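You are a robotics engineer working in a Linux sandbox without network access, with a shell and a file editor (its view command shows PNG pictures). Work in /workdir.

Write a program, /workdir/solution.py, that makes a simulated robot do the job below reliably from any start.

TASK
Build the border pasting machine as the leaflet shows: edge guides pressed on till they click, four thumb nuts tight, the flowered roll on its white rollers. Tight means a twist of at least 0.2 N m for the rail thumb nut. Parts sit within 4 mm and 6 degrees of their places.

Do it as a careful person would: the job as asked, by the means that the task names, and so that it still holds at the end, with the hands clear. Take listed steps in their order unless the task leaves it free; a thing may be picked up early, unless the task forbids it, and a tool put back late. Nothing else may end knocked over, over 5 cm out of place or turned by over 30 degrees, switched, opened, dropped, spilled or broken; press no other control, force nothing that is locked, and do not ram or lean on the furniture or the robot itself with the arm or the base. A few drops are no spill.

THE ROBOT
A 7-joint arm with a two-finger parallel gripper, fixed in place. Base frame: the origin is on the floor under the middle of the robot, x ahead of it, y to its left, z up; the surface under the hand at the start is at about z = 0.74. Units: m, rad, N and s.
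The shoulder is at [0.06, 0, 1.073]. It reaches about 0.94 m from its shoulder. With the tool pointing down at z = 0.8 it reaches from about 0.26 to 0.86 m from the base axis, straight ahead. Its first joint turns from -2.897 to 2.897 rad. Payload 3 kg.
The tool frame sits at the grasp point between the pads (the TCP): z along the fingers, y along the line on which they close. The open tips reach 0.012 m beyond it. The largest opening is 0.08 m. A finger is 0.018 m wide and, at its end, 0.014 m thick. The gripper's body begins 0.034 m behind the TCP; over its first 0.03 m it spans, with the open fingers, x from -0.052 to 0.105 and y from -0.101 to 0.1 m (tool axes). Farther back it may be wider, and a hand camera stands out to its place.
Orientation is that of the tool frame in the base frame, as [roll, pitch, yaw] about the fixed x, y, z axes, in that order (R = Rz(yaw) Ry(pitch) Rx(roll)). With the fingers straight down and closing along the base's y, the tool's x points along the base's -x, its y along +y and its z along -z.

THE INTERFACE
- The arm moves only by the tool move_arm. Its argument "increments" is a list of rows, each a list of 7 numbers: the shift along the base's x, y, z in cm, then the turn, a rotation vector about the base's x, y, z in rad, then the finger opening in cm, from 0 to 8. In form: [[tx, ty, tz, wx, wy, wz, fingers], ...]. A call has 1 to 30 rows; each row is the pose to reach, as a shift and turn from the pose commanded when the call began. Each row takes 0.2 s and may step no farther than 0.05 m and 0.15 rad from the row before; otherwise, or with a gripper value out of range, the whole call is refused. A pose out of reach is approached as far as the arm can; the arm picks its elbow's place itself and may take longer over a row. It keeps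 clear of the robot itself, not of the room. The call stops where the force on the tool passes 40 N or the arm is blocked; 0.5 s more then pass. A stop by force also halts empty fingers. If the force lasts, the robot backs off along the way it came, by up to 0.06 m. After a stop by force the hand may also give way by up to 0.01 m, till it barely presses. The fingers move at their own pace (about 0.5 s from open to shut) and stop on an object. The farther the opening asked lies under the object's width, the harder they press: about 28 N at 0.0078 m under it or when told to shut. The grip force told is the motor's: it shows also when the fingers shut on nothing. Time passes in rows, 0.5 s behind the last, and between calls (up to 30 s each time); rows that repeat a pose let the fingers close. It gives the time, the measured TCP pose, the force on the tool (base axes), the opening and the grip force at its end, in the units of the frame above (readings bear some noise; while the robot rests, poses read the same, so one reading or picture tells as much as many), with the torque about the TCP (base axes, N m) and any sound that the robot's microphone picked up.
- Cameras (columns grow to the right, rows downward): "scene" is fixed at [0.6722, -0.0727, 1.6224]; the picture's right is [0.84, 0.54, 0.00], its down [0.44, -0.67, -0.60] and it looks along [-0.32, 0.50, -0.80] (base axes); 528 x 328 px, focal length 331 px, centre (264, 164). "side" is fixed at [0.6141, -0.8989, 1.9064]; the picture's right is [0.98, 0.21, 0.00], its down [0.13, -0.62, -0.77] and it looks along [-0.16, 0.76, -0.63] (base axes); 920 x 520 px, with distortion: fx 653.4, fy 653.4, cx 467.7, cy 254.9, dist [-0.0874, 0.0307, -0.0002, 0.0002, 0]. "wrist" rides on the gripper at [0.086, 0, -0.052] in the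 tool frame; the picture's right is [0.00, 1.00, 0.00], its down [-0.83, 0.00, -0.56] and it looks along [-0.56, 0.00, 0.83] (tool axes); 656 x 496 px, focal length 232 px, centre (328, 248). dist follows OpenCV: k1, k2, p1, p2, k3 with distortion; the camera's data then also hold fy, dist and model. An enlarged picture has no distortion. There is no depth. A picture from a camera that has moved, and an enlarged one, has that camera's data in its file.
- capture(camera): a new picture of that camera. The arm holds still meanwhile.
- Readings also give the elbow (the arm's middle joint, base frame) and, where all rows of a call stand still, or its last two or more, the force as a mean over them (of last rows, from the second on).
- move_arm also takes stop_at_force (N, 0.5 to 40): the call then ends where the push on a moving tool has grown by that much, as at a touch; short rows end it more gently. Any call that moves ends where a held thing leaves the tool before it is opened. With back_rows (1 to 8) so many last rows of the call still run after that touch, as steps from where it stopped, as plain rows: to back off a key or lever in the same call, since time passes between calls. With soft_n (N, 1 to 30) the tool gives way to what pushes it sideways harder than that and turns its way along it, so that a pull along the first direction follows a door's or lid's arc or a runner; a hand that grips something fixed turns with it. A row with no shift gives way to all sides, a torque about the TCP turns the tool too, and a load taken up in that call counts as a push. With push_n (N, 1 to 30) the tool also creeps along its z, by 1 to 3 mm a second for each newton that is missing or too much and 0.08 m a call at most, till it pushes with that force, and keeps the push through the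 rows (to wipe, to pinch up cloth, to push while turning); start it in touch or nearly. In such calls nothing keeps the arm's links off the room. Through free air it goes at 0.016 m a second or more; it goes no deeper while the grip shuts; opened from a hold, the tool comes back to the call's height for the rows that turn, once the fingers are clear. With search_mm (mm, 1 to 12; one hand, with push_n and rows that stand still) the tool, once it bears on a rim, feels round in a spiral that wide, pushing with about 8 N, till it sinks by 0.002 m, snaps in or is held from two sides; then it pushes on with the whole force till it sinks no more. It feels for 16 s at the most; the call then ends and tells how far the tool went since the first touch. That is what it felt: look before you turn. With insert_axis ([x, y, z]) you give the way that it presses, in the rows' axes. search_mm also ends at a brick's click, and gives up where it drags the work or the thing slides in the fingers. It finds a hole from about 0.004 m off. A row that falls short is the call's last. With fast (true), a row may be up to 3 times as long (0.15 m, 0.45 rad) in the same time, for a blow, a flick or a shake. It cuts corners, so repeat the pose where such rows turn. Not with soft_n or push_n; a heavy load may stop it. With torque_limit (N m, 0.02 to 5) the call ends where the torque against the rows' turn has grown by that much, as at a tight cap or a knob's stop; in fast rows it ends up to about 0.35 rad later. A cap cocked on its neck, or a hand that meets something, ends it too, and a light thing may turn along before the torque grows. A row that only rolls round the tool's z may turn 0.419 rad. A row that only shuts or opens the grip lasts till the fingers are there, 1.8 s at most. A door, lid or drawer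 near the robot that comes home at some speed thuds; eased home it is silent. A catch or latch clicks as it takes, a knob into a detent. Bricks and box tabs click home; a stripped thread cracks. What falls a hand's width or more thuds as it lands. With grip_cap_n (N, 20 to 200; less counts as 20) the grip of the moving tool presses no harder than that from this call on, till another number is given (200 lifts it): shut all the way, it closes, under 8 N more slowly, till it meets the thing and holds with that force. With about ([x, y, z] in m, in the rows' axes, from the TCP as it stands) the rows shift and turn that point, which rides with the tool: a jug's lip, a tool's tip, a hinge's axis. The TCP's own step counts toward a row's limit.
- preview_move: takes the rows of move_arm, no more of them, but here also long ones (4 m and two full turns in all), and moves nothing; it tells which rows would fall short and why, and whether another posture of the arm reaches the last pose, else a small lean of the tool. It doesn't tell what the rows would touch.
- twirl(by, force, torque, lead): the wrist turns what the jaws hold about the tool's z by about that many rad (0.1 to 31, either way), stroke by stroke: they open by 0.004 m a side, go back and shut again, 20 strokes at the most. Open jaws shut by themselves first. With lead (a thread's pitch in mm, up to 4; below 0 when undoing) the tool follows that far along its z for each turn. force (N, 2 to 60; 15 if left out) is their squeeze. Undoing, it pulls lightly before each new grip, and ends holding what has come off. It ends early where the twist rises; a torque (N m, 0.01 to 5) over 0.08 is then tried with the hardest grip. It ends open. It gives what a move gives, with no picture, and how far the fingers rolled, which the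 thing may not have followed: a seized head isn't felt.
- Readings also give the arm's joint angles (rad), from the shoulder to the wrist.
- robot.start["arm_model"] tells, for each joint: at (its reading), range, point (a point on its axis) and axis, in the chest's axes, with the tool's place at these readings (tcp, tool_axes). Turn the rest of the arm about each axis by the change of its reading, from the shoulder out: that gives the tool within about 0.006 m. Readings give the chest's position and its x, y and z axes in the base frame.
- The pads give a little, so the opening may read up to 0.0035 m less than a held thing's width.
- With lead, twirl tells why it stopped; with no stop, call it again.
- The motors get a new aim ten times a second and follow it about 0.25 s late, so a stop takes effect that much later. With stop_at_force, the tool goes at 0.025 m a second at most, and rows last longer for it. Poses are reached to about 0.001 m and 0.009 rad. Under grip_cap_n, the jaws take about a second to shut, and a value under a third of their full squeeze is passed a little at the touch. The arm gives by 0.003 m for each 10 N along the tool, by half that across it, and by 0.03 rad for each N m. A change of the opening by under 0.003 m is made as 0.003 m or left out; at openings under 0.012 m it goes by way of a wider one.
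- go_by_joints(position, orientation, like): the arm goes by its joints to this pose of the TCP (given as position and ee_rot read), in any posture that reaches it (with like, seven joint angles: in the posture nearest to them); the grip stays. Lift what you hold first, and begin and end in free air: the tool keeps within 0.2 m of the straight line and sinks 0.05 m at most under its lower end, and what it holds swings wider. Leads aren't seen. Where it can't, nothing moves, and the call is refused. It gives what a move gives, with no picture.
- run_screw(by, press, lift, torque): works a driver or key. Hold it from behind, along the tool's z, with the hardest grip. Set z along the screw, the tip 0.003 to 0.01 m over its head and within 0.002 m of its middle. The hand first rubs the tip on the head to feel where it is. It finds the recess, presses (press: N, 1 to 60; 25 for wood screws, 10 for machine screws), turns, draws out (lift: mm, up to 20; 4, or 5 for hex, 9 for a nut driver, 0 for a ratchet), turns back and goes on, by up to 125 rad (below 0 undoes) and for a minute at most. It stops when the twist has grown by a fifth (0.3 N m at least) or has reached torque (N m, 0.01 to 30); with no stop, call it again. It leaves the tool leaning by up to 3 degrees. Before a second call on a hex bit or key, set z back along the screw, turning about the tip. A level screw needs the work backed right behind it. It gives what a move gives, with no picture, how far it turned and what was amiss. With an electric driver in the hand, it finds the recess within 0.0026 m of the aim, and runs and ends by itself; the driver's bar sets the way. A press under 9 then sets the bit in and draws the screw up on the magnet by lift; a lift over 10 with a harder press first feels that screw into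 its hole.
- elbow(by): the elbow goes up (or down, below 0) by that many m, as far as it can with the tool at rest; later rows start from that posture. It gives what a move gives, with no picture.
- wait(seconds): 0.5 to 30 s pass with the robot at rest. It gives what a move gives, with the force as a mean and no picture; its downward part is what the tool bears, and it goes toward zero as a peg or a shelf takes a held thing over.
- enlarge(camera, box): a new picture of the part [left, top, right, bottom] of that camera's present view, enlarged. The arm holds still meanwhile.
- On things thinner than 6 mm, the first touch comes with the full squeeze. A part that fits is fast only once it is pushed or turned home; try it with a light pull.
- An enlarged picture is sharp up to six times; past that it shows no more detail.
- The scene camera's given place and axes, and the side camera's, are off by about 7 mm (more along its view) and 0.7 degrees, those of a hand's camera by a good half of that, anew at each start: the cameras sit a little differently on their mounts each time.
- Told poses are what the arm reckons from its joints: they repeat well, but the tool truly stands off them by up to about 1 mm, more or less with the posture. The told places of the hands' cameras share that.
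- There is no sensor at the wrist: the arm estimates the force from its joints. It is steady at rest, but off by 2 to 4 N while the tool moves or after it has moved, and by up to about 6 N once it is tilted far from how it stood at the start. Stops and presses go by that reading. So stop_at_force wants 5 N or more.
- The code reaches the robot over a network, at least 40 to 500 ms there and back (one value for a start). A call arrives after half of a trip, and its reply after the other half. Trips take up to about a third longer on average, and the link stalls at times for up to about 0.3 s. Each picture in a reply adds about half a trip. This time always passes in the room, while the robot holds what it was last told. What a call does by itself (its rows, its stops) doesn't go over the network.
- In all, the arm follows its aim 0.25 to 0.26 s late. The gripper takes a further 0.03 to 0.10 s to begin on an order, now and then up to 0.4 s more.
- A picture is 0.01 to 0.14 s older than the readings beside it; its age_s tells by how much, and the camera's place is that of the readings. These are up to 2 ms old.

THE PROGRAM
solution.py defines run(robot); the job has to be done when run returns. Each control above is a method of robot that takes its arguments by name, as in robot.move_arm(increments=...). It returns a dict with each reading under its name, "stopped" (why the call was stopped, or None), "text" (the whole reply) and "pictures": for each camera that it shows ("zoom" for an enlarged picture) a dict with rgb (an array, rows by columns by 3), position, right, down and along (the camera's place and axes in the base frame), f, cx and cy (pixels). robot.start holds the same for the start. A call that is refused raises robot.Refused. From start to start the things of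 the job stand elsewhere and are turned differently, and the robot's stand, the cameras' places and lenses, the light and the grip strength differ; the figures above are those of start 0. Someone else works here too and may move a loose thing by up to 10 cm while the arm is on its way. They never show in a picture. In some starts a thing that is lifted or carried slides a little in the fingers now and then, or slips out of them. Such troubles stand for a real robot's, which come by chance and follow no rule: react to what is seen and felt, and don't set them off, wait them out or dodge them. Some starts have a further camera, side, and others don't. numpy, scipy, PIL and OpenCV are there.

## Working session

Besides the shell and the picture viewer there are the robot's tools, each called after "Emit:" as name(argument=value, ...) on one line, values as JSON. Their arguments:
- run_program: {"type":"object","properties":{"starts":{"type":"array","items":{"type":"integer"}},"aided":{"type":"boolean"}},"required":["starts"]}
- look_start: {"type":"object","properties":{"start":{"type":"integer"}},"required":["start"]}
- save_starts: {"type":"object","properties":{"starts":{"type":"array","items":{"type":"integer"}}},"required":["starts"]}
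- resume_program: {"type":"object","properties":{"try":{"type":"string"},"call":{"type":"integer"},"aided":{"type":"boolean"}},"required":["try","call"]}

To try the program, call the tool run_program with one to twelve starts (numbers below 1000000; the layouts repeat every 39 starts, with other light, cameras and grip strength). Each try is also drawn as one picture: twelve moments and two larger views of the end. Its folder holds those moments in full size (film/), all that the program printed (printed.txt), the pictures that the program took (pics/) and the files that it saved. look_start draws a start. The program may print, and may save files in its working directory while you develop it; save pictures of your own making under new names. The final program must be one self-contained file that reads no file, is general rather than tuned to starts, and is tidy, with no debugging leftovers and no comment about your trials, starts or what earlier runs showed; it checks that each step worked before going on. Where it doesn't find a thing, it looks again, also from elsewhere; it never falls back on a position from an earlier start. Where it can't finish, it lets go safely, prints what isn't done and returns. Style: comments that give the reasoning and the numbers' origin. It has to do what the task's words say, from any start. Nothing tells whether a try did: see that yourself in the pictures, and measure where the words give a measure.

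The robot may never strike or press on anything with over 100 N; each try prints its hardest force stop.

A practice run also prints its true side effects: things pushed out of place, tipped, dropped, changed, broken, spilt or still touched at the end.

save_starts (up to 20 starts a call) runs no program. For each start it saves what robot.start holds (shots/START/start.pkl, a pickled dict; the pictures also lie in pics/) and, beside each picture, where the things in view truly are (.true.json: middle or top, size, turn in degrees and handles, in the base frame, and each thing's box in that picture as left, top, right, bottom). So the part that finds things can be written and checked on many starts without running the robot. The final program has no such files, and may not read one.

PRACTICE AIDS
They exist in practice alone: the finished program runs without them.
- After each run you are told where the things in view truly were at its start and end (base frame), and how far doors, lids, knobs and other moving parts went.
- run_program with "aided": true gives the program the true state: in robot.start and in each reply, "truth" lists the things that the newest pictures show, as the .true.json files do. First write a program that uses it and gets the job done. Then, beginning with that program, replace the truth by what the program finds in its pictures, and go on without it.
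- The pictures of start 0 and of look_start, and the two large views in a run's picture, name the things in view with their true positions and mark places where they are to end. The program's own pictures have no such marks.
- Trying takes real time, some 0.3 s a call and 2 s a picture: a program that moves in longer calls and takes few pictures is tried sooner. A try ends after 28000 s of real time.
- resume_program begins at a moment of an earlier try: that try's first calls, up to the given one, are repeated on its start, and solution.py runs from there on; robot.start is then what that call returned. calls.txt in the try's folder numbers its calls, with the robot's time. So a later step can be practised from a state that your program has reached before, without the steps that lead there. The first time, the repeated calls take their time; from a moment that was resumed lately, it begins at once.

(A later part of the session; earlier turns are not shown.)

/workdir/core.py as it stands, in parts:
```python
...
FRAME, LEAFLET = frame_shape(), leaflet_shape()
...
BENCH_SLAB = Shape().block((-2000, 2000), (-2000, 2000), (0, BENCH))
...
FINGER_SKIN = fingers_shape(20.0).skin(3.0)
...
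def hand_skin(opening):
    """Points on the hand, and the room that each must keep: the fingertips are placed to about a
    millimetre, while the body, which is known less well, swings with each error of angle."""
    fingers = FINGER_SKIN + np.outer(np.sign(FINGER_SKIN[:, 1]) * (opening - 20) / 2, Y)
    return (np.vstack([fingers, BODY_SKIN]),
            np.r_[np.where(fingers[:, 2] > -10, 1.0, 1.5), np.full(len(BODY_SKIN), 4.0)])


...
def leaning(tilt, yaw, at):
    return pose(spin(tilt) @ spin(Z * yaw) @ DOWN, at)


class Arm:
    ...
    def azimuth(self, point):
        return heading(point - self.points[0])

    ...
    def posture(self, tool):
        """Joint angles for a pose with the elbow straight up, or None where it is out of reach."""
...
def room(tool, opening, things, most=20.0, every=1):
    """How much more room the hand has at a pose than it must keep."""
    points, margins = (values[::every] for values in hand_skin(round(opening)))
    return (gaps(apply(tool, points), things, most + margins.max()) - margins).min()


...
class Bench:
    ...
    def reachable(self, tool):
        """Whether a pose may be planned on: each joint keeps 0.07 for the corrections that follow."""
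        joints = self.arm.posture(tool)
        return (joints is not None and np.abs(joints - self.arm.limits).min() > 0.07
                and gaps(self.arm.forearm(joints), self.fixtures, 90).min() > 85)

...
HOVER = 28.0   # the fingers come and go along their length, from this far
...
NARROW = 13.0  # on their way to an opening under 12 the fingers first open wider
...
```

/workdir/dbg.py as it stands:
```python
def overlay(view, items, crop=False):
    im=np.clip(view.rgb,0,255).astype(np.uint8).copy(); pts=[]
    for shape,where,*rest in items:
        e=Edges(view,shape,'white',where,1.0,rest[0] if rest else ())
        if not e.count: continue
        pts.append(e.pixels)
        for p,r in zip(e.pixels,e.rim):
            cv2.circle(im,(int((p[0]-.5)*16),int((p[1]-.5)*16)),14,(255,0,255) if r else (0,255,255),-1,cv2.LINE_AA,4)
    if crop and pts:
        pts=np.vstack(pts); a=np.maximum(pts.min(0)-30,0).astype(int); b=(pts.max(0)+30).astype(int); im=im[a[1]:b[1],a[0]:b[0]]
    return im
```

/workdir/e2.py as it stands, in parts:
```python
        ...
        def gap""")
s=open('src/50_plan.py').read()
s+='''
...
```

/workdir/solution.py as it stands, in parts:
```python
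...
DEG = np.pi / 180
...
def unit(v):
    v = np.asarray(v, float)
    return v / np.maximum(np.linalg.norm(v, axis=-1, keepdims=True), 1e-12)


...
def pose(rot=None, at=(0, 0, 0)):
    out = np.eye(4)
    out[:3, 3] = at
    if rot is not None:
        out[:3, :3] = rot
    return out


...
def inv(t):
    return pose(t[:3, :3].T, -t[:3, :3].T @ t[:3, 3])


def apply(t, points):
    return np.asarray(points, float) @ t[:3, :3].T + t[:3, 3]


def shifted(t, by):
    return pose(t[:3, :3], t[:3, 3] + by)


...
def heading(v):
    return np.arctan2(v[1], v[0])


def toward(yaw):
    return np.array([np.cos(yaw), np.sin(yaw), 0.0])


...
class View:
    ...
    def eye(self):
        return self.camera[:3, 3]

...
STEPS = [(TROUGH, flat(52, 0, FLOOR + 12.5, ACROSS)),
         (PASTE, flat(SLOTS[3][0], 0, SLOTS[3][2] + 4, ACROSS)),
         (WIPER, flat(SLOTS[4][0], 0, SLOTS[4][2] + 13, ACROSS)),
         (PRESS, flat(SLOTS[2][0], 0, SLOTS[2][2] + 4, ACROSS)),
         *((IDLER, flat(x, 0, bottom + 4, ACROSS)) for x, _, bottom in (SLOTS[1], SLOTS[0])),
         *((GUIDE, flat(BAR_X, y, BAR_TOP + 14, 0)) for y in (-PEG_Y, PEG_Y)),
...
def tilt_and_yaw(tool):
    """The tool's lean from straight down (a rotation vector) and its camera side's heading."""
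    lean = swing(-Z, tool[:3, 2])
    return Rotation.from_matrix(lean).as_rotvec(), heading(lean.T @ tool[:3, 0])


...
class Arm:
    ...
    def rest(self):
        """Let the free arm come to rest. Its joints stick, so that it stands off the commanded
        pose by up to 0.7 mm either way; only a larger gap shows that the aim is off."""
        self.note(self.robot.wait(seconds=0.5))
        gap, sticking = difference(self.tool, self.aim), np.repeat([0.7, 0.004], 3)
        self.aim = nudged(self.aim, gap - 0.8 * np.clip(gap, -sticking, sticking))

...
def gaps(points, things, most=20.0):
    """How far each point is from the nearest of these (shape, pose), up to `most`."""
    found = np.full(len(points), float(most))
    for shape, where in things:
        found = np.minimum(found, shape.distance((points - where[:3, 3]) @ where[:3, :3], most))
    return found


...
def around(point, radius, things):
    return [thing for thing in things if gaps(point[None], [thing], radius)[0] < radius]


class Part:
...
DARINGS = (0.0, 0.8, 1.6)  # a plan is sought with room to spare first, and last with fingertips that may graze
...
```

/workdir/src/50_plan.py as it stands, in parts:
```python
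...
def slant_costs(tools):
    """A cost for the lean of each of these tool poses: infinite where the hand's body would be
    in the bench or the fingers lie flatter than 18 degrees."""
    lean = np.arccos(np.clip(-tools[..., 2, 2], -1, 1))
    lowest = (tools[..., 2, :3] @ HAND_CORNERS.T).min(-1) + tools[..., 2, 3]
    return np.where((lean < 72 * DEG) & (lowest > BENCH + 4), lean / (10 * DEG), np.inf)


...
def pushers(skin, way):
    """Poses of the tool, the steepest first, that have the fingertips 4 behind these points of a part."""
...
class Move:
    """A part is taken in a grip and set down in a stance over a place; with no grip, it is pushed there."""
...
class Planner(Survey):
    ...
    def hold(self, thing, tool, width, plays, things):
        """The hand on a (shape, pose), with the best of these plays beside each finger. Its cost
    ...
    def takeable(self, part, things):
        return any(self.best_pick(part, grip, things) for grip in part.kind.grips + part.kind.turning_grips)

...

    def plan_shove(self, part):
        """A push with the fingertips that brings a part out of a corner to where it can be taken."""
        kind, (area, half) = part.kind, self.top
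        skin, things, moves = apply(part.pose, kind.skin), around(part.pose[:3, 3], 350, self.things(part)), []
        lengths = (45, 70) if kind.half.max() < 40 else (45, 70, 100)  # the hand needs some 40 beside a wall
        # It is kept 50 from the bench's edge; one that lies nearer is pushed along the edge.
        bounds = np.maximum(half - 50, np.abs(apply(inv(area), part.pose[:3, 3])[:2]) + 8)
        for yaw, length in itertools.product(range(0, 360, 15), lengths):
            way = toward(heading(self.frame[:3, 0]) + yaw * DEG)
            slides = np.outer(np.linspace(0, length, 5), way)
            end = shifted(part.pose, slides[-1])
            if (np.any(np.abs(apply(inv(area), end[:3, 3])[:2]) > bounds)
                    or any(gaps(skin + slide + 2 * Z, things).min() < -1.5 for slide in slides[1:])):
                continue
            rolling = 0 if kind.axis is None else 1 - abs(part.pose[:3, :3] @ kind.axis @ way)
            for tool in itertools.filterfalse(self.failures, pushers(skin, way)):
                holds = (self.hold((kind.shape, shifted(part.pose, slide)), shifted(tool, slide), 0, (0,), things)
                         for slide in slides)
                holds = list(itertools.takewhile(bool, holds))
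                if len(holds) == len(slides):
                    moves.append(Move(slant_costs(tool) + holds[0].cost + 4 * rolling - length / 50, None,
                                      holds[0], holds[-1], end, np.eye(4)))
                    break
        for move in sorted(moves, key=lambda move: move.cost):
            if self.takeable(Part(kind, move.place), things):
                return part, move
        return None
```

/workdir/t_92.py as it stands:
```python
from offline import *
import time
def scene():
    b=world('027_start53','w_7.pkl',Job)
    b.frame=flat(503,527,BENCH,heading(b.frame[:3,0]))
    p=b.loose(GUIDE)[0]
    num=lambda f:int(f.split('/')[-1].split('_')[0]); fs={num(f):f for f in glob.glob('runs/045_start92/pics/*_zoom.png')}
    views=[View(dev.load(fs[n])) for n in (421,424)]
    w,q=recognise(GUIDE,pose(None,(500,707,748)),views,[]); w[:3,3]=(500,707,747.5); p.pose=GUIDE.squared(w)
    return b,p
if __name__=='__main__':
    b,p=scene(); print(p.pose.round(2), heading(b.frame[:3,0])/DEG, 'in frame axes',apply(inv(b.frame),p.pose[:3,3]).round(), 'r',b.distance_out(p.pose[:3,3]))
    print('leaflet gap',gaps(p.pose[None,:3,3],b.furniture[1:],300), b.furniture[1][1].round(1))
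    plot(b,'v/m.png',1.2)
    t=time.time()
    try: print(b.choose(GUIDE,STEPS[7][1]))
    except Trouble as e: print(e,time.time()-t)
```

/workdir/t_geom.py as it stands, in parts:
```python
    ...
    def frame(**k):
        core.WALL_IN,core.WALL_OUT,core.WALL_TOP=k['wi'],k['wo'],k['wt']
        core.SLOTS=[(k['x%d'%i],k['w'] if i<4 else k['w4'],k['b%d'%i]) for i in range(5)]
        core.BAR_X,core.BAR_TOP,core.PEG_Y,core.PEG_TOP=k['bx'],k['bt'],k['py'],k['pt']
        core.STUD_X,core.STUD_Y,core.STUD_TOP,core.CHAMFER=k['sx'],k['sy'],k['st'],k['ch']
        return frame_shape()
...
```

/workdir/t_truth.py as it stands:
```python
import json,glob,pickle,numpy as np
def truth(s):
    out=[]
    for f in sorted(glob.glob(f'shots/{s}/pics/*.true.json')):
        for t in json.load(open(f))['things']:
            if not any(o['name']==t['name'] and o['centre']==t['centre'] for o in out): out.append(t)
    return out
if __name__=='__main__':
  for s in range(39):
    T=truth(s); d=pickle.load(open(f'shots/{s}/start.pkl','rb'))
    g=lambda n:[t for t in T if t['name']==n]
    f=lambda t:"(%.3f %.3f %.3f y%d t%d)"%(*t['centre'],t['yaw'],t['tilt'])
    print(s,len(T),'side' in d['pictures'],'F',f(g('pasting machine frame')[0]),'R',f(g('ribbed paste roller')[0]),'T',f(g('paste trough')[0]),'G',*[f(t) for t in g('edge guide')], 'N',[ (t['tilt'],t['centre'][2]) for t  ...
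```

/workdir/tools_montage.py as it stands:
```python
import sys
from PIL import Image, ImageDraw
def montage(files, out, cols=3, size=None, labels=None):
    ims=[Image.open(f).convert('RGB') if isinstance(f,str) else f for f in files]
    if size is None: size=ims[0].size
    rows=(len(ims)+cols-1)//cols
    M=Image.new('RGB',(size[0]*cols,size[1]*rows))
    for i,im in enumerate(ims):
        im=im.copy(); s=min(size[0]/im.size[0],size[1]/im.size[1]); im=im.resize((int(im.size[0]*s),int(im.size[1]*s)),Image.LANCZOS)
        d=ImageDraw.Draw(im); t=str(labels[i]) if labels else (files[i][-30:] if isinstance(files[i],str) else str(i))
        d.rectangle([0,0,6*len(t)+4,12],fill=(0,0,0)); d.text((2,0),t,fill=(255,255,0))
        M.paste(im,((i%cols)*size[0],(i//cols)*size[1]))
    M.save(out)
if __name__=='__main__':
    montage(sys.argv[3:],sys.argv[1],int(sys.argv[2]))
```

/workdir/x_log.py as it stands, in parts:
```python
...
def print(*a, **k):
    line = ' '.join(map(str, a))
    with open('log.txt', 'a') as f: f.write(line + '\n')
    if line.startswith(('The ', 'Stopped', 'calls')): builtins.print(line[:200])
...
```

```bash
cd /workdir && nproc && free -g && cat sub.py build.py runview.py | head -80; ls runs | tail -70 | tr '\n' ' '; ls runs/041_start43 | head -40
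```

```text
2
               total        used        free      shared  buff/cache   available
Mem:               3           0           3           0           0           3
Swap:              0           0           0
def sub(p,a,b):
    p=p if '/' in p or p.endswith('.py') else __import__('glob').glob(f'/workdir/src/{p}*')[0]
    s=open(p).read(); assert s.count(a)==1,(p,a,s.count(a)); open(p,'w').write(s.replace(a,b))
import glob,sys
src=''.join(open(f).read() for f in sorted(glob.glob('/workdir/src/*.py')))
open('/workdir/core.py','w').write(src)
extra=''.join('\n\n'+open(f).read() for f in sys.argv[1:])
open('/workdir/solution.py','w').write(src+extra)
from core import *
import core,dev,time,glob,pickle
from PIL import Image
from tools_montage import montage
from t_truth import truth
exec(open('dbg.py').read())
class Run:
    """Pictures of a run by the number in its printed log."""
    def __init__(s,d,state='w_stock.pkl'):
        d=d if '/' in d else 'runs/'+d
        s.d=d; s.st=pickle.load(open(state if '/' in state else d+'/'+state,'rb')); s.tools=pickle.load(open(d+'/tools.pkl','rb'))
        files=sorted(glob.glob(d+'/pics/*_zoom.png'),key=lambda f:int(f.split('/')[-1].split('_')[0]))
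        s.files=dict(zip(s.tools,files[len(files)-len(s.tools):]))
    def __call__(s,n):
        st=s.st; v=View(dev.load(s.files[n]),st['balance']); p,r,w=s.tools[n]
        v.tool=pose(Rotation.from_euler('xyz',r).as_matrix(),np.array(p)*1000); v.told=v.tool@st['seat']; v.camera=v.told@st['mount']
        v.screens=[(fingers_shape(w*1000),v.tool),(PALM,v.tool)]; return v
    def raw(s,n): return np.array(Image.open(s.files[n]).convert('RGB'))
    def parts(s,kind): return [w for k,w,_ in s.st['parts'] if KINDS[k] is kind]
def show(ims,out='v/m.png',cols=3,size=None,labels=None):
    montage([Image.fromarray(i) for i in ims],out,cols,size,labels)
if __name__=='__main__':
    import sys
    R=Run(sys.argv[1]); ns=[int(a) for a in sys.argv[2:]]; show([R.raw(n) for n in ns],cols=min(4,len(ns)),size=(492,372),labels=ns)
028_start64 028_start73 029_start103 029_start57 029_start63 029_start71 029_start75 029_start77 030_start114 030_start116 030_start142 030_start55 030_start59 030_start62 031_start114 032_start59 033_start59 034_start59 035_start153 035_start79 035_start89 035_start90 035_start93 035_start97 036_start60 036_start61 036_start65 036_start66 036_start67 036_start68 037_start110 037_start69 037_start70 037_start72 037_start74 037_start76 038_start74 039_start109 039_start128 039_start155 039_start192 039_start81 039_start87 040_start192 041_start117 041_start231 041_start43 041_start44 041_start45 041_start80 042_start117 042_start43 042_start44 042_start45 042_start46 042_start47 043_start156 043_start82 043_start83 043_start84 043_start85 043_start86 044_start55 044_start86 045_start105 045_start125 045_start149 045_start270 045_start88 045_start92 calls.txt
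film
film.png
log.txt
pics
printed.txt
solution.py
tools.pkl
w_1.pkl
w_10.pkl
w_11.pkl
w_12.pkl
w_13.pkl
w_14.pkl
w_2.pkl
w_3.pkl
w_4.pkl
w_5.pkl
w_6.pkl
w_7.pkl
w_8.pkl
w_9.pkl
w_stock.pkl
```

```bash
cd /workdir && cat src/45*.py
```

```text
# ---------------------------------------------------------------- finding the parts

SEEN = 0.58  # a right fit has a quality of 0.7 and more, a wrong one 0.5 and less
WELL_SEEN = 0.72  # short of this, a shadow's edge may have passed for a part's
FRAME_SEEN = 0.45  # the frame's edges are green on green, and parts hide many of them


def nearest(views, point, count):
    showing = [view for view in views if view.shows(point, 10)]
    return sorted(showing, key=lambda view: np.linalg.norm(view.eye - point))[:count]


def best_fit(shape, colour, guesses, views, reach, **options):
    return max((fit(shape, colour, guess, views, reach, **options) for guess in guesses),
               key=lambda found: found[1], default=(None, 0.0))


def centred(views, colour, point, radius):
    """The point at which the rays to the middle of the colour round a point meet."""
    for _ in range(5):
        normal, push = 0.02 * np.eye(3), 0.02 * point
        for view in views:
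            disc = view.project(point) + rings(np.linspace(0.2, 1, 6), 0)[:, :2] * radius * view.f / view.depth(point)
            weights = view.sample(view.likeness(colour), disc[None])[0] * np.linalg.norm(disc - disc.mean(0), axis=1)
            ray = view.ray(np.average(disc, axis=0, weights=weights + 1e-3))
            across = np.eye(3) - np.outer(ray, ray)
            normal, push = normal + across, push + across @ view.eye
        point = np.linalg.solve(normal, push)
    return point


def slanted(kind, views, where):
    """The pose near this one, at any slant, in which most of a long part lies on its colour."""
    core = kind.skin[::len(kind.skin) // 30] * (0.95, 0.6, 0.6)
    for step in (9, 3):  # in degrees and in mm
        headings, slants = turns_about(Z, np.arange(-5, 6) * step), turns_about(Y, np.arange(-8, 9) * step)
        turns = where @ np.array(combined(headings, slants))
        shifts = step * np.array(list(itertools.product(range(-2, 3), repeat=3)))
        points = np.array([(apply(turn, core) + shifts[:, None]).reshape(-1, 3) for turn in turns])
        shown = np.prod([view.sample(view.likeness(kind.colour), view.project(points)) for view in views], axis=0)
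        scores = shown.reshape(len(turns), len(shifts), -1).mean(2)
        i, j = np.unravel_index(scores.argmax(), scores.shape)
        where = shifted(turns[i], shifts[j])
    return where


def recognise(kind, where, views, others):
    """The pose of a part that lies about there, from close views, and the fit's quality."""
    guesses = [where @ turn for turn in kind.guesses]
    if kind.half.max() < 20:
        middle = centred(views, kind.colour, where[:3, 3], 1.3 * kind.half.max())
        guesses += [pose(guess[:3, :3], middle) for guess in guesses]
    else:  # far pictures tell a height least well
        guesses += [shifted(guess, up * Z) for guess in guesses for up in (-7, 7)]
    where, _ = best_fit(kind.shape, kind.colour, guesses, views, 6, shift=8, turn=0.5, others=others)
    return fit(kind.shape, kind.colour, where, views, 2, others=others)


def blobs(mask, least):
    """The connected areas of a mask that have at least so many cells."""
    labels, count = ndimage.label(mask)
    return [labels == k for k in range(1, count + 1) if (labels == k).sum() >= least]


def bench_top(views, middle):
    """The rectangle that holds all of the bench's paint: its pose and half sides."""
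    grid = level_grid(middle, (900, 900), 5)
    paint = ndimage.binary_opening(mosaic(views, 'bench', grid, BENCH) > 0.5, iterations=2)
    centre, sides, degrees = cv2.minAreaRect(np.float32(grid[np.any(blobs(paint, 300), axis=0)]))
    return flat(*centre, BENCH, degrees * DEG), np.array(sides) / 2


def heaps(views, area, half):
    """Mounds over pale areas that are larger than any part. The heap of cloth is 115 high, and its
    sides rise by 1.5 in 1."""
    grid = level_grid(area, half, 4)
    pale = ndimage.binary_closing(mosaic(views, 'cloth', grid, BENCH + 10) > 0.4, iterations=2)
    for blob in blobs(ndimage.binary_opening(pale, np.ones((7, 7))), 1500):
        height = np.minimum(1.5 * 4 * ndimage.distance_transform_edt(np.pad(blob, 1))[1:-1, 1:-1], 115)
        rims = [(cv2.approxPolyDP(cv2.convexHull(np.float32(grid[blob & (height >= z)])), 4, True), z)
                for z in (0, 0.9 * height.max())]
        yield Shape().solid([(x, y, BENCH + z) for rim, z in rims for x, y in rim[:, 0]])


def board_guesses(homes, parts):
    return [flat(*part.pose[:2, 3], BENCH, heading(part.pose[:3, 0])) @ turn @ inv(flat(x, y, 0, yaw))
            for kind, x, y, yaw in homes for part in parts if part.kind is kind for turn in END_FOR_END]


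class Survey(Bench):
    """Finds the frame, the parts and what else stands on the bench."""

    def find_frame(self):
        """Its place to a centimetre or two. The scene camera tells where to look first."""
        shoulder, ahead = np.r_[self.arm.points[0, :2], BENCH], self.arm.azimuth(self.arm.tool[:3, 3])
        scene = View(self.arm.robot.start['pictures']['scene'])
        places = [where[:3, 3] for _, where in FRAME_PATTERN.search([scene], pose(None, shoulder), (850, 850), 0.4)]
        for place in places[:2] + [shoulder + 550 * toward(ahead + turn * DEG) for turn in (0, 40, -40, 80, -80)]:
            view = self.overview(*place[:2])
            for _, where in FRAME_PATTERN.search([view], pose(None, place), (250, 250), 0.5) if view else ():
                return where, view
        raise Trouble('the frame was not found')

    def overviews(self, middle, aside=0.0, turn=0):
        """Overlapping pictures of the bench to both sides of a point."""
        places = [(-110, y, 0) for y in (130, 380)] + [(130, y, 0) for y in (380, 130, -130, -380)]
        places += [(-110, y, 0) for y in (-380, -130)]
        places = apply(flat(*middle, self.arm.azimuth(middle)), np.array(places) + aside)
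        return [view for view in (self.overview(x, y, turn) for x, y, _ in places) if view]

    def stand_frame(self, guess, views):
        """The frame looks much the same from both ends; its slots tell which is which."""
        where = FRAME_PATTERN.search(views, guess, (60, 60), -1)[0][1]
        views = nearest(views, where[:3, 3], 3)
        ends = [fit(FRAME, 'green', where @ turn, views, 14, **UPRIGHT)[0] for turn in END_FOR_END]
        self.frame, _ = best_fit(FRAME, 'green', ends, views, 6, **UPRIGHT)

    def calibrate(self, views):
        """Learn the camera's mount from the frame, seen from four sides, and from the pads."""
        middle = apply(self.frame, (0, 0, 45))
        close = [self.view(middle, [250], (150, 150, 40), [turn], (slant, 30, 45))
                 for turn, slant in [(-90, 42), (0, 5), (90, 42), (180, 15)]]
        close = [view for view in close if view]
        self.overview(*(middle - 200 * toward(self.arm.azimuth(middle)))[:2])  # the bench behind the pads
        pads = self.camera.picture(apply(self.arm.tool, corners_round(np.zeros(3), (12, 58, 14))))
        self.frame = self.camera.learn_mount(close + views[:1], self.frame, pads, self.arm.tool)
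        for view in views + close:
            view.camera = view.told @ self.camera.mount
        return close

    def take_stock(self):
        guess, view = self.find_frame()
        views = [view, *self.overviews(guess[:3, 3])]
        self.camera.learn_tint(views, apply(guess, np.vstack([border(150, 105, 0), border(180, 135, 0)])))
        self.stand_frame(guess, views)
        self.find_leaflet(views)
        views += self.calibrate(views)
        self.find_leaflet(views)
        self.top = bench_top(self.screened(views), self.frame)
        self.list_parts(views)

    def find_leaflet(self, views):
        self.furniture = [(BENCH_SLAB, np.eye(4))]
        for _, where in LEAFLET_PATTERN.search(views, self.frame, (600, 600), 0.35)[:1]:
            self.furniture.append((LEAFLET, fit(LEAFLET, 'white', where, views, 20, **UPRIGHT)[0]))

    def screens(self):
        return [*self.furniture[1:], (FRAME, self.frame)]

    def screened(self, views):
        """The views, told what the leaflet and the frame hide in them."""
        for view in views:
            view.uncovered(self.screens())
        return views

    def look_round(self, aside, turn):
        """Find the frame and all loose things anew."""
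        views = self.overviews(self.frame[:3, 3], aside, turn)
        self.follow_frame(views)
        self.list_parts(self.screened(views))
        for kind in filter(self.missing, KINDS):
            self.search_frame(kind)

    def follow_frame(self, views):
        """Find the frame where it may have been moved to; it isn't turned end for end by that."""
        places = [where for _, where in FRAME_PATTERN.search(views, self.frame, (140, 140), 0)[:2]]
        guesses = [where @ turn for where in places for turn in END_FOR_END
                   if (where @ turn)[:3, 0] @ self.frame[:3, 0] > 0]
        found = [fit(FRAME, 'green', guess, nearest(views, guess[:3, 3], 3), 14, **UPRIGHT)[0] for guess in guesses]
        views = nearest(views, self.frame[:3, 3], 4)
        where, quality = best_fit(FRAME, 'green', [self.frame, *found], views, 5, **UPRIGHT)
        if quality > FRAME_SEEN:
            self.frame = where

    def missing(self, kind):
        return kind.count - sum(part.kind is kind for part in self.parts)

    def loose(self, kind=None):
        return [part for part in self.parts if part.seat is None and kind in (None, part.kind)]

    def possible(self, kind, where):
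        """Whether a part can be there: within the arm's 940 mm, and not in the ground, nor in the
        leaflet or the cloth, whose margins look like long, pale parts."""
        skin, leaflet, pale = apply(where, kind.skin), self.furniture[1:], kind.colour == 'white'
        return (self.distance_out(where[:3, 3]) < 940 and (skin[:, 2] - self.ground(skin)).min() > -6
                and np.median(gaps(skin, leaflet, 40)) > 25 * pale
                and not (pale and np.median(gaps(skin, [(heap, np.eye(4)) for heap in self.heaps])) < 0))

    def sightings(self, kind, views, area, half, aslant=False):
        """Parts of a kind that the views show where no known part lies, the likeliest first."""
        places = [(score, place, rests) for pattern, rests in kind.sights
                  for score, place in pattern.search(views, area, half, 0.3)]
        found = []
        for score, place, rests in sorted(places, key=lambda sighting: -sighting[0]):
            guesses = [place @ rest for rest in rests]
            middle = guesses[0][:3, 3]
            if (len(found) < kind.count + 3 * len(kind.sights) and self.possible(kind, guesses[0])
                    and not any(part.covers(middle) for part in self.loose() + found)):
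                if aslant:
                    guesses += [slanted(kind, views, guesses[0]) @ turn for turn in turns_about(X, (0, 25, -25))]
                where, quality = best_fit(kind.shape, kind.colour, guesses, nearest(views, middle, 4), 7,
                                          shift=5, turn=0.1, others=self.screens())
                found.append(Part(kind, where, score + quality))
        return sorted(found, key=lambda part: -part.score)

    def fit_board(self, board, guesses, views, **beliefs):
        others = [thing for thing in self.things()[1:] if thing[0] not in self.boards]
        where, quality = best_fit(board, 'tan', guesses, views, 8, others=others, **beliefs)
        if quality > SEEN:
            self.boards[board] = standing(where)

    def list_parts(self, views):
        self.parts, spares = [part for part in self.parts if part.seat is not None], []
        self.heaps = list(heaps(views, *self.top))
        for kind in filter(self.missing, KINDS):
            found, wanted = self.sightings(kind, views, self.top[0], self.top[1] + 10), self.missing(kind)
            self.parts += found[:wanted]
            spares += found[wanted:]
        for board, homes in HOMES:
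            last = [self.boards[board]] if board in self.boards else []
            self.fit_board(board, board_guesses(homes, self.loose()) + last, views, **UPRIGHT)
        for part in sorted(self.loose(), key=lambda part: self.arm.azimuth(part.pose[:3, 3])):
            self.confirm(part)
        self.admit(spares)

    def admit(self, sighted):
        """Take in those of the sighted parts that are still missing and stand a close look."""
        for part in sighted:
            if self.missing(part.kind) and not self.doubles(part, part.pose):
                self.parts.append(part)
                self.confirm(part)

    def doubles(self, part, where):
        """Whether another part of the same kind is known to lie there."""
        return any(other is not part and other.kind is part.kind
                   and np.linalg.norm(self.place_of(other)[:3, 3] - where[:3, 3]) < 9 for other in self.parts)

    def exposed(self, kind, where, views):
        """Whether the machine leaves a fair share of a part in sight; a few edges can fit by chance."""
        machine = [(part.kind.shape, self.place_of(part)) for part in self.parts if part.seat is not None]
        hidden = [[shape.hides(apply(inv(at), view.eye), apply(inv(at) @ where, kind.skin), 0) for view in views]
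                  for shape, at in [(FRAME, self.frame), *machine]]
        return np.any(hidden, axis=0).mean() < 0.6

    def confirm(self, part):
        """Measure a loose part from close by, or strike it off where it isn't there."""
        kind, views = part.kind, self.close_views(part)
        others = around(part.pose[:3, 3], 200, self.things(part)[1:])
        where, quality = recognise(kind, part.pose, views, others) if views else (part.pose, 0)
        seen = quality > (SEEN if len(views) > 1 else WELL_SEEN) and self.exposed(kind, where, views)
        if seen and self.possible(kind, where) and not self.doubles(part, where):
            part.pose = kind.squared(where)
        else:
            self.parts.remove(part)

    def find_again(self, part):
        """Look for a part where it was, and then round about there."""
        kind, last = part.kind, np.r_[part.pose[:2, 3], BENCH]
        self.confirm(part)
        if self.missing(kind):
            self.admit(self.sightings(kind, self.screened(self.wide_views(last)), pose(None, last), (170, 170)))

    def search_frame(self, kind):
        """Look for a part that has fallen on the frame, at any height and aslant, or close beside it."""
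        views, half = self.wide_views(apply(self.frame, BAR_TOP * Z)), (HALF_LENGTH + 60, WALL_OUT + 60)
        sighted = [part for height in np.arange(10, STUD_TOP - 10, 15)
                   for part in self.sightings(kind, views, shifted(self.frame, height * Z), half, aslant=True)]
        self.admit(sorted(sighted, key=lambda part: -part.score)[:5])
        for side in (-1, 1):
            if self.missing(kind):  # the camera has to be beyond a wall to see its foot
                foot = apply(self.frame, (0, side * (WALL_OUT + 15), 0))
                turn = (heading(side * self.frame[:3, 1]) - self.arm.azimuth(foot) - np.pi) / DEG
                views = [self.view(foot, [260, 340], (190, 190, 0), [turn + aside], (12, 4)) for aside in (-50, 50)]
                self.admit(self.sightings(kind, self.screened([view for view in views if view]), self.frame, half))
```

```bash
cd /workdir && cp -r src src_bak14 && cat > e13.py <<'E'
from sub import sub
s=open('src/50_plan.py').read()
i=s.index('    def plan_shove(self, part):')
s=s[:i]+'''    def plan_shove(self, part, stage=None):
        """A push with the fingertips that brings a part out of a corner to where it can be taken.
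        With a `stage`, only so much of the shortest way is done; the hand is set anew for the rest."""
        kind, (area, half) = part.kind, self.top
        skin, things, moves = apply(part.pose, kind.skin), around(part.pose[:3, 3], 350, self.things(part)), []
        lengths = (45, 70) if kind.half.max() < 40 else (45, 70, 100)  # the hand needs some 40 beside a wall
        # It is kept 50 from the bench's edge; one that lies nearer is pushed along the edge.
        bounds = np.maximum(half - 50, np.abs(apply(inv(area), part.pose[:3, 3])[:2]) + 8)
        for yaw, length in itertools.product(range(0, 360, 15), range(stage, 180, stage) if stage else lengths):
            way = toward(heading(self.frame[:3, 0]) + yaw * DEG)
            end, slides = shifted(part.pose, length * way), np.outer(np.linspace(0, 1, 5), way)
            if (np.any(np.abs(apply(inv(area), end[:3, 3])[:2]) > bounds)
                    or any(gaps(skin + length * slide + 2 * Z, things).min() < -1.5 for slide in slides[1:])):
                continue
            rolling = 0 if kind.axis is None else 1 - abs(part.pose[:3, :3] @ kind.axis @ way)
            holds = self.push(part, way, stage or length, things)
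            if holds:
                cost = slant_costs(holds[0].tool) + holds[0].cost + 4 * rolling + length * (0.1 if stage else -0.02)
                moves.append(Move(cost, None, holds[0], holds[-1], end, np.eye(4)))
        for move in sorted(moves, key=lambda move: move.cost):
            if self.takeable(Part(kind, move.place), things):
                return part, move
        return None

    def push(self, part, way, length, things):
        """The hand's poses along a push, if one lean of it is free and in reach throughout."""
        slides = np.outer(np.linspace(0, length, 5), way)
        for tool in itertools.filterfalse(self.failures, pushers(apply(part.pose, part.kind.skin), way)):
            holds = (self.hold((part.kind.shape, shifted(part.pose, slide)), shifted(tool, slide), 0, (0,), things)
                     for slide in slides)
            holds = list(itertools.takewhile(bool, holds))
            if len(holds) == len(slides):
                return holds
        return None
'''
open('src/50_plan.py','w').write(s)
E
python e13.py && python build.py && cp sol_045.py solution.py && cat > t_92d.py <<'E'
from t_92 import *
b,p=scene(); kind=p.kind
stage=int(sys.argv[1]) if len(sys.argv)>1 else 20
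for k in range(8):
    t=time.time(); b.daring=1.6
    things=around(p.pose[:3,3],350,b.things(p))
    if b.takeable(p,things):
        print('takeable')
        for b.daring in DARINGS:
            m=b.plan(p,STEPS[7][1])
            print(b.daring,m and m.cost,time.time()-t)
            if m: break
        break
    plan=b.plan_shove(p,stage)
    if not plan: print('no plan',time.time()-t); break
    m=plan[1]; d=(m.put.tool-m.pick.tool)[:3,3]
    print(k,'push',d.round(),'goal',(m.place-p.pose)[:3,3].round(),'lean',np.linalg.norm(tilt_and_yaw(m.pick.tool)[0])/DEG,f'{time.time()-t:.0f}s',flush=True)
    b.failed+=(m.pick.tool,); p.pose=shifted(p.pose,d-4*unit(d))
E
sed -i '1a import sys' t_92d.py; time timeout 560 python -u t_92d.py 20
```

```text
0 push [20. -0.  0.] goal [80. -2.  0.] lean 14.999999999999998 63s
1 push [ 17. -10.   0.] goal [ 51. -31.   0.] lean 29.99999999999999 74s
no plan 72.1441810131073
real	3m33.578s
user	3m26.008s
sys	0m0.206s
```

```bash
cd /workdir && md5sum solution.py sol_045.py core.py && diff -r src src_bak14 | head -80
```

```text
44118b307e902c085f80a96eee47a195  solution.py
44118b307e902c085f80a96eee47a195  sol_045.py
8f2fed0a1b7092521c420990a14cade2  core.py
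diff -r src/50_plan.py src_bak14/50_plan.py
239,241c239,240
<     def plan_shove(self, part, stage=None):
<         """A push with the fingertips that brings a part out of a corner to where it can be taken.
<         With a `stage`, only so much of the shortest way is done; the hand is set anew for the rest."""
---
>     def plan_shove(self, part):
>         """A push with the fingertips that brings a part out of a corner to where it can be taken."""
247c246
<         for yaw, length in itertools.product(range(0, 360, 15), range(stage, 180, stage) if stage else lengths):
---
>         for yaw, length in itertools.product(range(0, 360, 15), lengths):
249c248,249
<             end, slides = shifted(part.pose, length * way), np.outer(np.linspace(0, 1, 5), way)
---
>             slides = np.outer(np.linspace(0, length, 5), way)
>             end = shifted(part.pose, slides[-1])
251c251
<                     or any(gaps(skin + length * slide + 2 * Z, things).min() < -1.5 for slide in slides[1:])):
---
>                     or any(gaps(skin + slide + 2 * Z, things).min() < -1.5 for slide in slides[1:])):
254,257c254,261
<             holds = self.push(part, way, stage or length, things)
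<             if holds:
<                 cost = slant_costs(holds[0].tool) + holds[0].cost + 4 * rolling + length * (0.1 if stage else -0.02)
<                 moves.append(Move(cost, None, holds[0], holds[-1], end, np.eye(4)))
---
>             for tool in itertools.filterfalse(self.failures, pushers(skin, way)):
>                 holds = (self.hold((kind.shape, shifted(part.pose, slide)), shifted(tool, slide), 0, (0,), things)
>                          for slide in slides)
>                 holds = list(itertools.takewhile(bool, holds))
>                 if len(holds) == len(slides):
>                     moves.append(Move(slant_costs(tool) + holds[0].cost + 4 * rolling - length / 50, None,
>                                       holds[0], holds[-1], end, np.eye(4)))
>                     break
261,271d264
<         return None
< 
<     def push(self, part, way, length, things):
<         """The hand's poses along a push, if one lean of it is free and in reach throughout."""
<         slides = np.outer(np.linspace(0, length, 5), way)
<         for tool in itertools.filterfalse(self.failures, pushers(apply(part.pose, part.kind.skin), way)):
<             holds = (self.hold((part.kind.shape, shifted(part.pose, slide)), shifted(tool, slide), 0, (0,), things)
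<                      for slide in slides)
<             holds = list(itertools.takewhile(bool, holds))
<             if len(holds) == len(slides):
<                 return holds
```

```bash
cd /workdir && cat > t_92e.py <<'E'
from t_92 import *
import sys
b,p=scene(); kind=p.kind
b.daring=1.6
skin,things=apply(p.pose,kind.skin),around(p.pose[:3,3],500,b.things(p))
fingers=hand_skin(NARROW)[0][:len(FINGER_SKIN)]
def dense(way):
    across=np.cross(Z,way); bottom,top=skin[:,2].min(),skin[:,2].max()
    out=b.arm.azimuth(p.pose[:3,3])
    for lean,side,turn in itertools.product((15,20,25,30,35,40),range(-90,91,15),range(0,360,15)):
        tilt=lean*DEG*np.cross(-Z,toward(out+side*DEG))
        tool=leaning(tilt,heading(way)+turn*DEG,0*Z); points=apply(tool,fingers)
        up=bottom+0.6*(top-bottom)-points[:,2].min(); tips=points[points[:,2]+up<top]
        yield (lean,side,turn),shifted(tool,up*Z+way*((skin@way).min()-(tips@way).max()-4)+across*((skin@across).mean()-(tips@across).mean()))
for yaw in map(int,sys.argv[1:]):
    way=toward(heading(b.frame[:3,0])+yaw*DEG); far=[]; t=time.time()
    for key,tool in dense(way):
        n=-1
        for s in range(0,160,20):
            if not b.hold((kind.shape,shifted(p.pose,s*way)),shifted(tool,s*way),0,(0,),things): break
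            n=s
        if n>=40: far.append((n,key))
    print(yaw,len(far),sorted(far)[::-1][:14],f'{time.time()-t:.0f}s',flush=True)
E
(timeout 400 python -u t_92e.py 15 45 > a.txt &  timeout 400 python -u t_92e.py 30 0 > b.txt; wait); cat a.txt b.txt
```

```text
15 2 [(40, (20, 45, 255)), (40, (15, -30, 270))] 3s
45 0 [] 3s
30 1 [(40, (20, -45, 285))] 3s
0 2 [(40, (20, 30, 270)), (40, (15, 15, 270))] 4s
```

```bash
cd /workdir && cat > t_92f.py <<'E'
import sys; args=sys.argv[1:]; sys.argv=sys.argv[:1]
from t_92e import *
import collections
def why(tool,pp):
    j=b.arm.posture(tool)
    if j is None: return 'posture'
    if np.abs(j-b.arm.limits).min()<=0.07: return 'limit%d'%np.argmin(np.abs(j-b.arm.limits).min(0))
    if not b.reachable(tool): return 'forearm'
    for sh,w in things:
        r=room(tool,13,[(sh,w)],0)
        if r<-b.daring: return 'room '+{id(FRAME):'frame',id(LEAFLET):'leaflet',id(BENCH_SLAB):'bench'}.get(id(sh),'other')
    above=tool@pose(None,-HOVER*Z)
    if not b.reachable(above): return 'above'
    if not b.reachable(shifted(above,40*Z)): return 'above40'
    return 'ok' if b.hold((kind.shape,pp),tool,0,(0,),things) else 'hover'
for yaw in map(int,args):
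    way=toward(heading(b.frame[:3,0])+yaw*DEG)
    for s in (0,20,40,60,80,120):
        c=collections.Counter(why(shifted(tool,s*way),shifted(p.pose,s*way)) for key,tool in dense(way))
        print(yaw,s,dict(c),flush=True)
    for key,tool in dense(way):
        if why(tool,p.pose)=='ok': print('  ',key,[why(shifted(tool,s*way),shifted(p.pose,s*way)) for s in range(20,140,20)])
E
timeout 400 python -u t_92f.py 15 30
```

```text
15 0 {'posture': 917, 'limit3': 35, 'room other': 419, 'room frame': 262, 'ok': 60, 'limit6': 26, 'hover': 2, 'room bench': 108, 'limit5': 43}
15 20 {'posture': 917, 'limit3': 40, 'room other': 484, 'room frame': 239, 'ok': 17, 'limit6': 25, 'room bench': 116, 'limit5': 34}
15 40 {'posture': 926, 'limit3': 39, 'room frame': 150, 'room other': 579, 'ok': 8, 'limit6': 22, 'room bench': 112, 'limit5': 36}
15 60 {'posture': 936, 'limit3': 42, 'room frame': 117, 'room other': 607, 'limit6': 18, 'ok': 2, 'room bench': 106, 'limit5': 44}
15 80 {'posture': 964, 'limit3': 38, 'room frame': 93, 'room other': 611, 'limit6': 23, 'room bench': 106, 'limit5': 37}
15 120 {'posture': 1055, 'limit3': 29, 'room other': 577, 'room frame': 56, 'ok': 6, 'hover': 2, 'limit6': 21, 'room bench': 104, 'limit5': 22}
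   (15, -30, 90) ['room frame', 'room frame', 'room frame', 'room frame', 'room frame', 'room frame']
   (15, -30, 270) ['ok', 'ok', 'room other', 'room other', 'room other', 'room other']
   (15, -30, 285) ['room other', 'room other', 'ok', 'room other', 'room frame', 'limit3']
   (15, -15, 90) ['room frame', 'room frame', 'room other', 'room other', 'room frame', 'room frame']
   (15, -15, 105) ['room frame', 'room frame', 'room frame', 'room other', 'room frame', 'room frame']
   (15, -15, 270) ['ok', 'room other', 'room other', 'room other', 'room other', 'room other']
   (15, -15, 285) ['room other', 'room other', 'room other', 'room other', 'room other', 'room frame']
   (15, 0, 165) ['room frame', 'room frame', 'limit3', 'posture', 'posture', 'posture']
   (15, 0, 270) ['ok', 'room other', 'room other', 'room other', 'room other', 'room other']
   (15, 0, 285) ['room other', 'room other', 'room other', 'room other', 'room other', 'room other']
   (15, 0, 345) ['room frame', 'room other', 'limit3', 'posture', 'posture', 'posture']
   (15, 15, 90) ['room frame', 'room frame', 'room other', 'room other', 'room frame', 'room frame']
   (15, 15, 270) ['ok', 'room other', 'room other', 'room other', 'room other', 'room frame']
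   (15, 15, 285) ['room other', 'room other', 'room other', 'room other', 'room frame', 'room other']
   (15, 30, 90) ['room frame', 'room other', 'room frame', 'room frame', 'room frame', 'limit3']
   (15, 30, 270) ['room frame', 'room other', 'room other', 'room other', 'room other', 'posture']
   (15, 30, 285) ['room other', 'room other', 'room other', 'room other', 'room frame', 'limit3']
   (15, 45, 285) ['room other', 'limit3', 'posture', 'posture', 'posture', 'posture']
   (20, -45, 270) ['ok', 'room other', 'room other', 'room other', 'room other', 'room frame']
   (20, -45, 285) ['room other', 'room other', 'room other', 'room other', 'room frame', 'room other']
   (20, -45, 300) ['room frame', 'ok', 'room frame', 'room frame', 'room frame', 'limit3']
   (20, -30, 0) ['room frame', 'room other', 'room other', 'room other', 'room other', 'room other']
   (20, -30, 90) ['room frame', 'room frame', 'room other', 'room other', 'room other', 'room other']
   (20, -30, 180) ['room frame', 'room other', 'room other', 'room other', 'room other', 'room other']
   (20, -30, 270) ['ok', 'room other', 'room other', 'room other', 'room other', 'room other']
   (20, -30, 345) ['room frame', 'room frame', 'room other', 'room other', 'room other', 'room other']
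   (20, -15, 165) ['room frame', 'room frame', 'room other', 'room other', 'room other', 'room other']
   (20, -15, 285) ['room other', 'room other', 'room other', 'room other', 'room other', 'room other']
   (20, -15, 345) ['room frame', 'room frame', 'room other', 'room other', 'room other', 'room other']
   (20, 0, 165) ['room frame', 'room other', 'room other', 'room other', 'room other', 'room other']
   (20, 0, 285) ['room other', 'room other', 'room other', 'room other', 'room other', 'room other']
   (20, 0, 345) ['room frame', 'room other', 'room other', 'room other', 'room other', 'room other']
   (20, 45, 255) ['ok', 'ok', 'room other', 'room other', 'limit3', 'posture']
   (20, 45, 270) ['room other', 'room other', 'room other', 'room other', 'room other', 'posture']
   (25, -45, 0) ['room frame', 'room other', 'room other', 'room other', 'room other', 'room other']
   (25, -45, 180) ['room frame', 'room other', 'room other', 'room other', 'room other', 'room other']
   (25, -45, 270) ['ok', 'room other', 'room other', 'room other', 'room other', 'room frame']
   (25, -45, 285) ['room other', 'room other', 'room other', 'room other', 'room frame', 'room other']
   (25, -45, 300) ['ok', 'room frame', 'room other', 'room frame', 'room frame', 'room other']
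   (25, -45, 345) ['room frame', 'room frame', 'room other', 'room other', 'room other', 'room other']
   (25, -30, 0) ['room frame', 'room other', 'room other', 'room other', 'room other', 'room other']
   (25, -30, 180) ['room frame', 'room other', 'room other', 'room other', 'room other', 'room other']
   (25, -30, 345) ['room frame', 'room frame', 'room other', 'room other', 'room other', 'room other']
   (25, -15, 345) ['room frame', 'room other', 'room other', 'room other', 'room other', 'room other']
   (30, -60, 90) ['room frame', 'room frame', 'room frame', 'room other', 'room frame', 'room frame']
   (30, -60, 270) ['ok', 'room other', 'room other', 'room other', 'room other', 'room other']
   (30, -45, 0) ['room frame', 'room other', 'room other', 'room other', 'room other', 'room other']
   (30, -45, 270) ['room frame', 'room other', 'room other', 'room other', 'room other', 'room frame']
   (30, -45, 285) ['room other', 'room other', 'room other', 'room other', 'room frame', 'room other']
   (30, -45, 345) ['ok', 'room frame', 'room other', 'room other', 'room other', 'room other']
   (30, -30, 0) ['room frame', 'room other', 'room other', 'room other', 'room other', 'room other']
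   (30, -15, 0) ['room other', 'room other', 'room other', 'room other', 'room other', 'room other']
   (30, -15, 180) ['room other', 'room other', 'room other', 'room other', 'room other', 'room other']
   (30, 60, 270) ['room other', 'room other', 'room other', 'limit3', 'posture', 'posture']
   (35, -45, 0) ['room frame', 'room other', 'room other', 'room other', 'room other', 'room other']
   (35, -45, 195) ['room other', 'room other', 'room other', 'room other', 'room other', 'room other']
   (35, -30, 0) ['room frame', 'room other', 'room other', 'room other', 'room other', 'room other']
   (40, -60, 30) ['room other', 'room other', 'room other', 'room other', 'room other', 'room other']
   (40, -45, 0) ['room frame', 'room other', 'room other', 'room other', 'room other', 'room other']
   (40, -45, 15) ['room other', 'room other', 'room other', 'room other', 'room other', 'room other']
30 0 {'posture': 778, 'limit3': 27, 'room frame': 288, 'room other': 535, 'ok': 70, 'limit6': 22, 'room bench': 113, 'limit5': 39}
30 20 {'posture': 861, 'room other': 548, 'room frame': 239, 'ok': 21, 'limit3': 28, 'limit6': 23, 'room bench': 115, 'limit5': 37}
30 40 {'posture': 967, 'limit3': 34, 'room frame': 159, 'ok': 7, 'room other': 542, 'limit6': 22, 'hover': 1, 'room bench': 106, 'limit5': 34}
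30 60 {'posture': 1087, 'room other': 490, 'room frame': 131, 'limit3': 31, 'ok': 1, 'limit6': 13, 'room bench': 100, 'limit5': 19}
30 80 {'posture': 1210, 'room frame': 107, 'room other': 388, 'limit3': 44, 'ok': 2, 'limit6': 12, 'room bench': 94, 'limit5': 15}
30 120 {'posture': 1461, 'ok': 21, 'room other': 185, 'limit3': 29, 'room frame': 61, 'hover': 8, 'limit6': 9, 'room bench': 75, 'limit5': 23}
   (15, -45, 255) ['ok', 'limit3', 'posture', 'posture', 'posture', 'posture']
   (15, -45, 270) ['ok', 'posture', 'posture', 'posture', 'posture', 'posture']
   (15, -30, 150) ['posture', 'posture', 'posture', 'posture', 'posture', 'posture']
   (15, -30, 165) ['posture', 'posture', 'posture', 'posture', 'posture', 'posture']
   (15, -30, 270) ['room other', 'room other', 'limit3', 'posture', 'posture', 'posture']
   (15, -30, 285) ['ok', 'room frame', 'posture', 'posture', 'posture', 'posture']
   (15, -30, 330) ['posture', 'posture', 'posture', 'posture', 'posture', 'posture']
   (15, -30, 345) ['posture', 'posture', 'posture', 'posture', 'posture', 'posture']
   (15, -15, 90) ['room frame', 'room frame', 'room frame', 'room other', 'posture', 'posture']
   (15, -15, 150) ['room frame', 'posture', 'posture', 'posture', 'posture', 'posture']
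   (15, -15, 270) ['room other', 'room other', 'room other', 'limit3', 'posture', 'posture']
   (15, -15, 330) ['room frame', 'posture', 'posture', 'posture', 'posture', 'posture']
   (15, 0, 150) ['room frame', 'limit3', 'posture', 'posture', 'posture', 'posture']
   (15, 0, 270) ['room other', 'room other', 'room other', 'room other', 'posture', 'posture']
   (15, 0, 330) ['room frame', 'posture', 'posture', 'posture', 'posture', 'posture']
   (15, 15, 150) ['room frame', 'limit3', 'posture', 'posture', 'posture', 'posture']
   (15, 15, 270) ['room other', 'room other', 'room other', 'limit3', 'posture', 'posture']
   (15, 15, 330) ['room frame', 'posture', 'posture', 'posture', 'posture', 'posture']
   (15, 30, 330) ['room frame', 'posture', 'posture', 'posture', 'posture', 'posture']
   (15, 45, 255) ['ok', 'posture', 'posture', 'posture', 'posture', 'posture']
   (15, 45, 330) ['posture', 'posture', 'posture', 'posture', 'posture', 'posture']
   (20, -60, 255) ['posture', 'posture', 'posture', 'posture', 'posture', 'posture']
   (20, -45, 165) ['posture', 'posture', 'posture', 'posture', 'posture', 'posture']
   (20, -45, 270) ['room other', 'room other', 'posture', 'posture', 'posture', 'posture']
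   (20, -45, 285) ['ok', 'ok', 'posture', 'posture', 'posture', 'posture']
   (20, -45, 300) ['room frame', 'posture', 'posture', 'posture', 'posture', 'posture']
   (20, -45, 315) ['ok', 'posture', 'posture', 'posture', 'posture', 'posture']
   (20, -45, 330) ['posture', 'posture', 'posture', 'posture', 'posture', 'posture']
   (20, -45, 345) ['posture', 'posture', 'posture', 'posture', 'posture', 'posture']
   (20, -30, 165) ['room frame', 'room other', 'posture', 'posture', 'posture', 'posture']
   (20, -30, 330) ['room frame', 'room frame', 'limit3', 'posture', 'posture', 'posture']
   (20, -30, 345) ['room frame', 'room other', 'posture', 'posture', 'posture', 'posture']
   (20, -15, 270) ['room other', 'room other', 'room other', 'room other', 'room other', 'posture']
   (20, -15, 330) ['room frame', 'room frame', 'room other', 'limit3', 'posture', 'posture']
   (20, 0, 330) ['room frame', 'room other', 'room other', 'limit3', 'posture', 'posture']
   (20, 60, 255) ['limit3', 'posture', 'posture', 'posture', 'posture', 'posture']
   (25, -60, 75) ['room frame', 'limit3', 'posture', 'posture', 'posture', 'posture']
   (25, -60, 255) ['ok', 'posture', 'posture', 'posture', 'posture', 'posture']
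   (25, -60, 270) ['limit3', 'posture', 'posture', 'posture', 'posture', 'posture']
   (25, -60, 285) ['posture', 'posture', 'posture', 'posture', 'posture', 'posture']
   (25, -45, 165) ['room frame', 'room other', 'posture', 'posture', 'posture', 'posture']
   (25, -45, 270) ['room other', 'room other', 'room other', 'room other', 'posture', 'posture']
   (25, -45, 330) ['room frame', 'room frame', 'posture', 'posture', 'posture', 'posture']
   (25, -45, 345) ['room frame', 'room other', 'posture', 'posture', 'posture', 'posture']
   (25, -30, 165) ['room frame', 'room other', 'room other', 'room other', 'posture', 'posture']
   (25, -30, 330) ['room frame', 'room frame', 'room other', 'room other', 'posture', 'posture']
   (25, -30, 345) ['room frame', 'room other', 'room other', 'room other', 'posture', 'posture']
   (25, -15, 330) ['room frame', 'room frame', 'room other', 'room other', 'room other', 'posture']
   (25, 0, 330) ['room frame', 'room other', 'room other', 'room other', 'room other', 'posture']
   (30, -60, 0) ['posture', 'posture', 'posture', 'posture', 'posture', 'posture']
   (30, -60, 75) ['room other', 'room frame', 'limit3', 'posture', 'posture', 'posture']
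   (30, -60, 180) ['posture', 'posture', 'posture', 'posture', 'posture', 'posture']
   (30, -60, 255) ['ok', 'room other', 'limit3', 'posture', 'posture', 'posture']
   (30, -45, 180) ['room other', 'room other', 'room other', 'posture', 'posture', 'posture']
   (30, -45, 270) ['room other', 'room other', 'room other', 'room other', 'room other', 'posture']
   (30, -45, 330) ['room frame', 'room frame', 'room other', 'limit3', 'posture', 'posture']
   (30, -45, 345) ['room frame', 'room other', 'room other', 'limit3', 'posture', 'posture']
   (30, -30, 345) ['room frame', 'room other', 'room other', 'room other', 'room other', 'limit3']
   (30, -15, 345) ['room other', 'room other', 'room other', 'room other', 'room other', 'room other']
   (35, -60, 0) ['room other', 'posture', 'posture', 'posture', 'posture', 'posture']
   (35, -60, 180) ['room other', 'posture', 'posture', 'posture', 'posture', 'posture']
   (35, -60, 330) ['posture', 'posture', 'posture', 'posture', 'posture', 'posture']
   (35, -45, 0) ['room other', 'room other', 'room other', 'room other', 'limit3', 'posture']
   (35, -45, 180) ['room other', 'room other', 'room other', 'room other', 'limit3', 'posture']
   (35, -45, 345) ['room frame', 'room other', 'room other', 'room other', 'limit3', 'posture']
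   (35, -30, 345) ['room frame', 'room other', 'room other', 'room other', 'room other', 'room other']
   (40, -60, 0) ['limit3', 'posture', 'posture', 'posture', 'posture', 'posture']
   (40, -60, 345) ['limit3', 'posture', 'posture', 'posture', 'posture', 'posture']
   (40, -45, 0) ['room other', 'room other', 'room other', 'room other', 'room other', 'limit3']
   (40, -45, 345) ['room frame', 'room other', 'room other', 'room other', 'room other', 'limit3']
```

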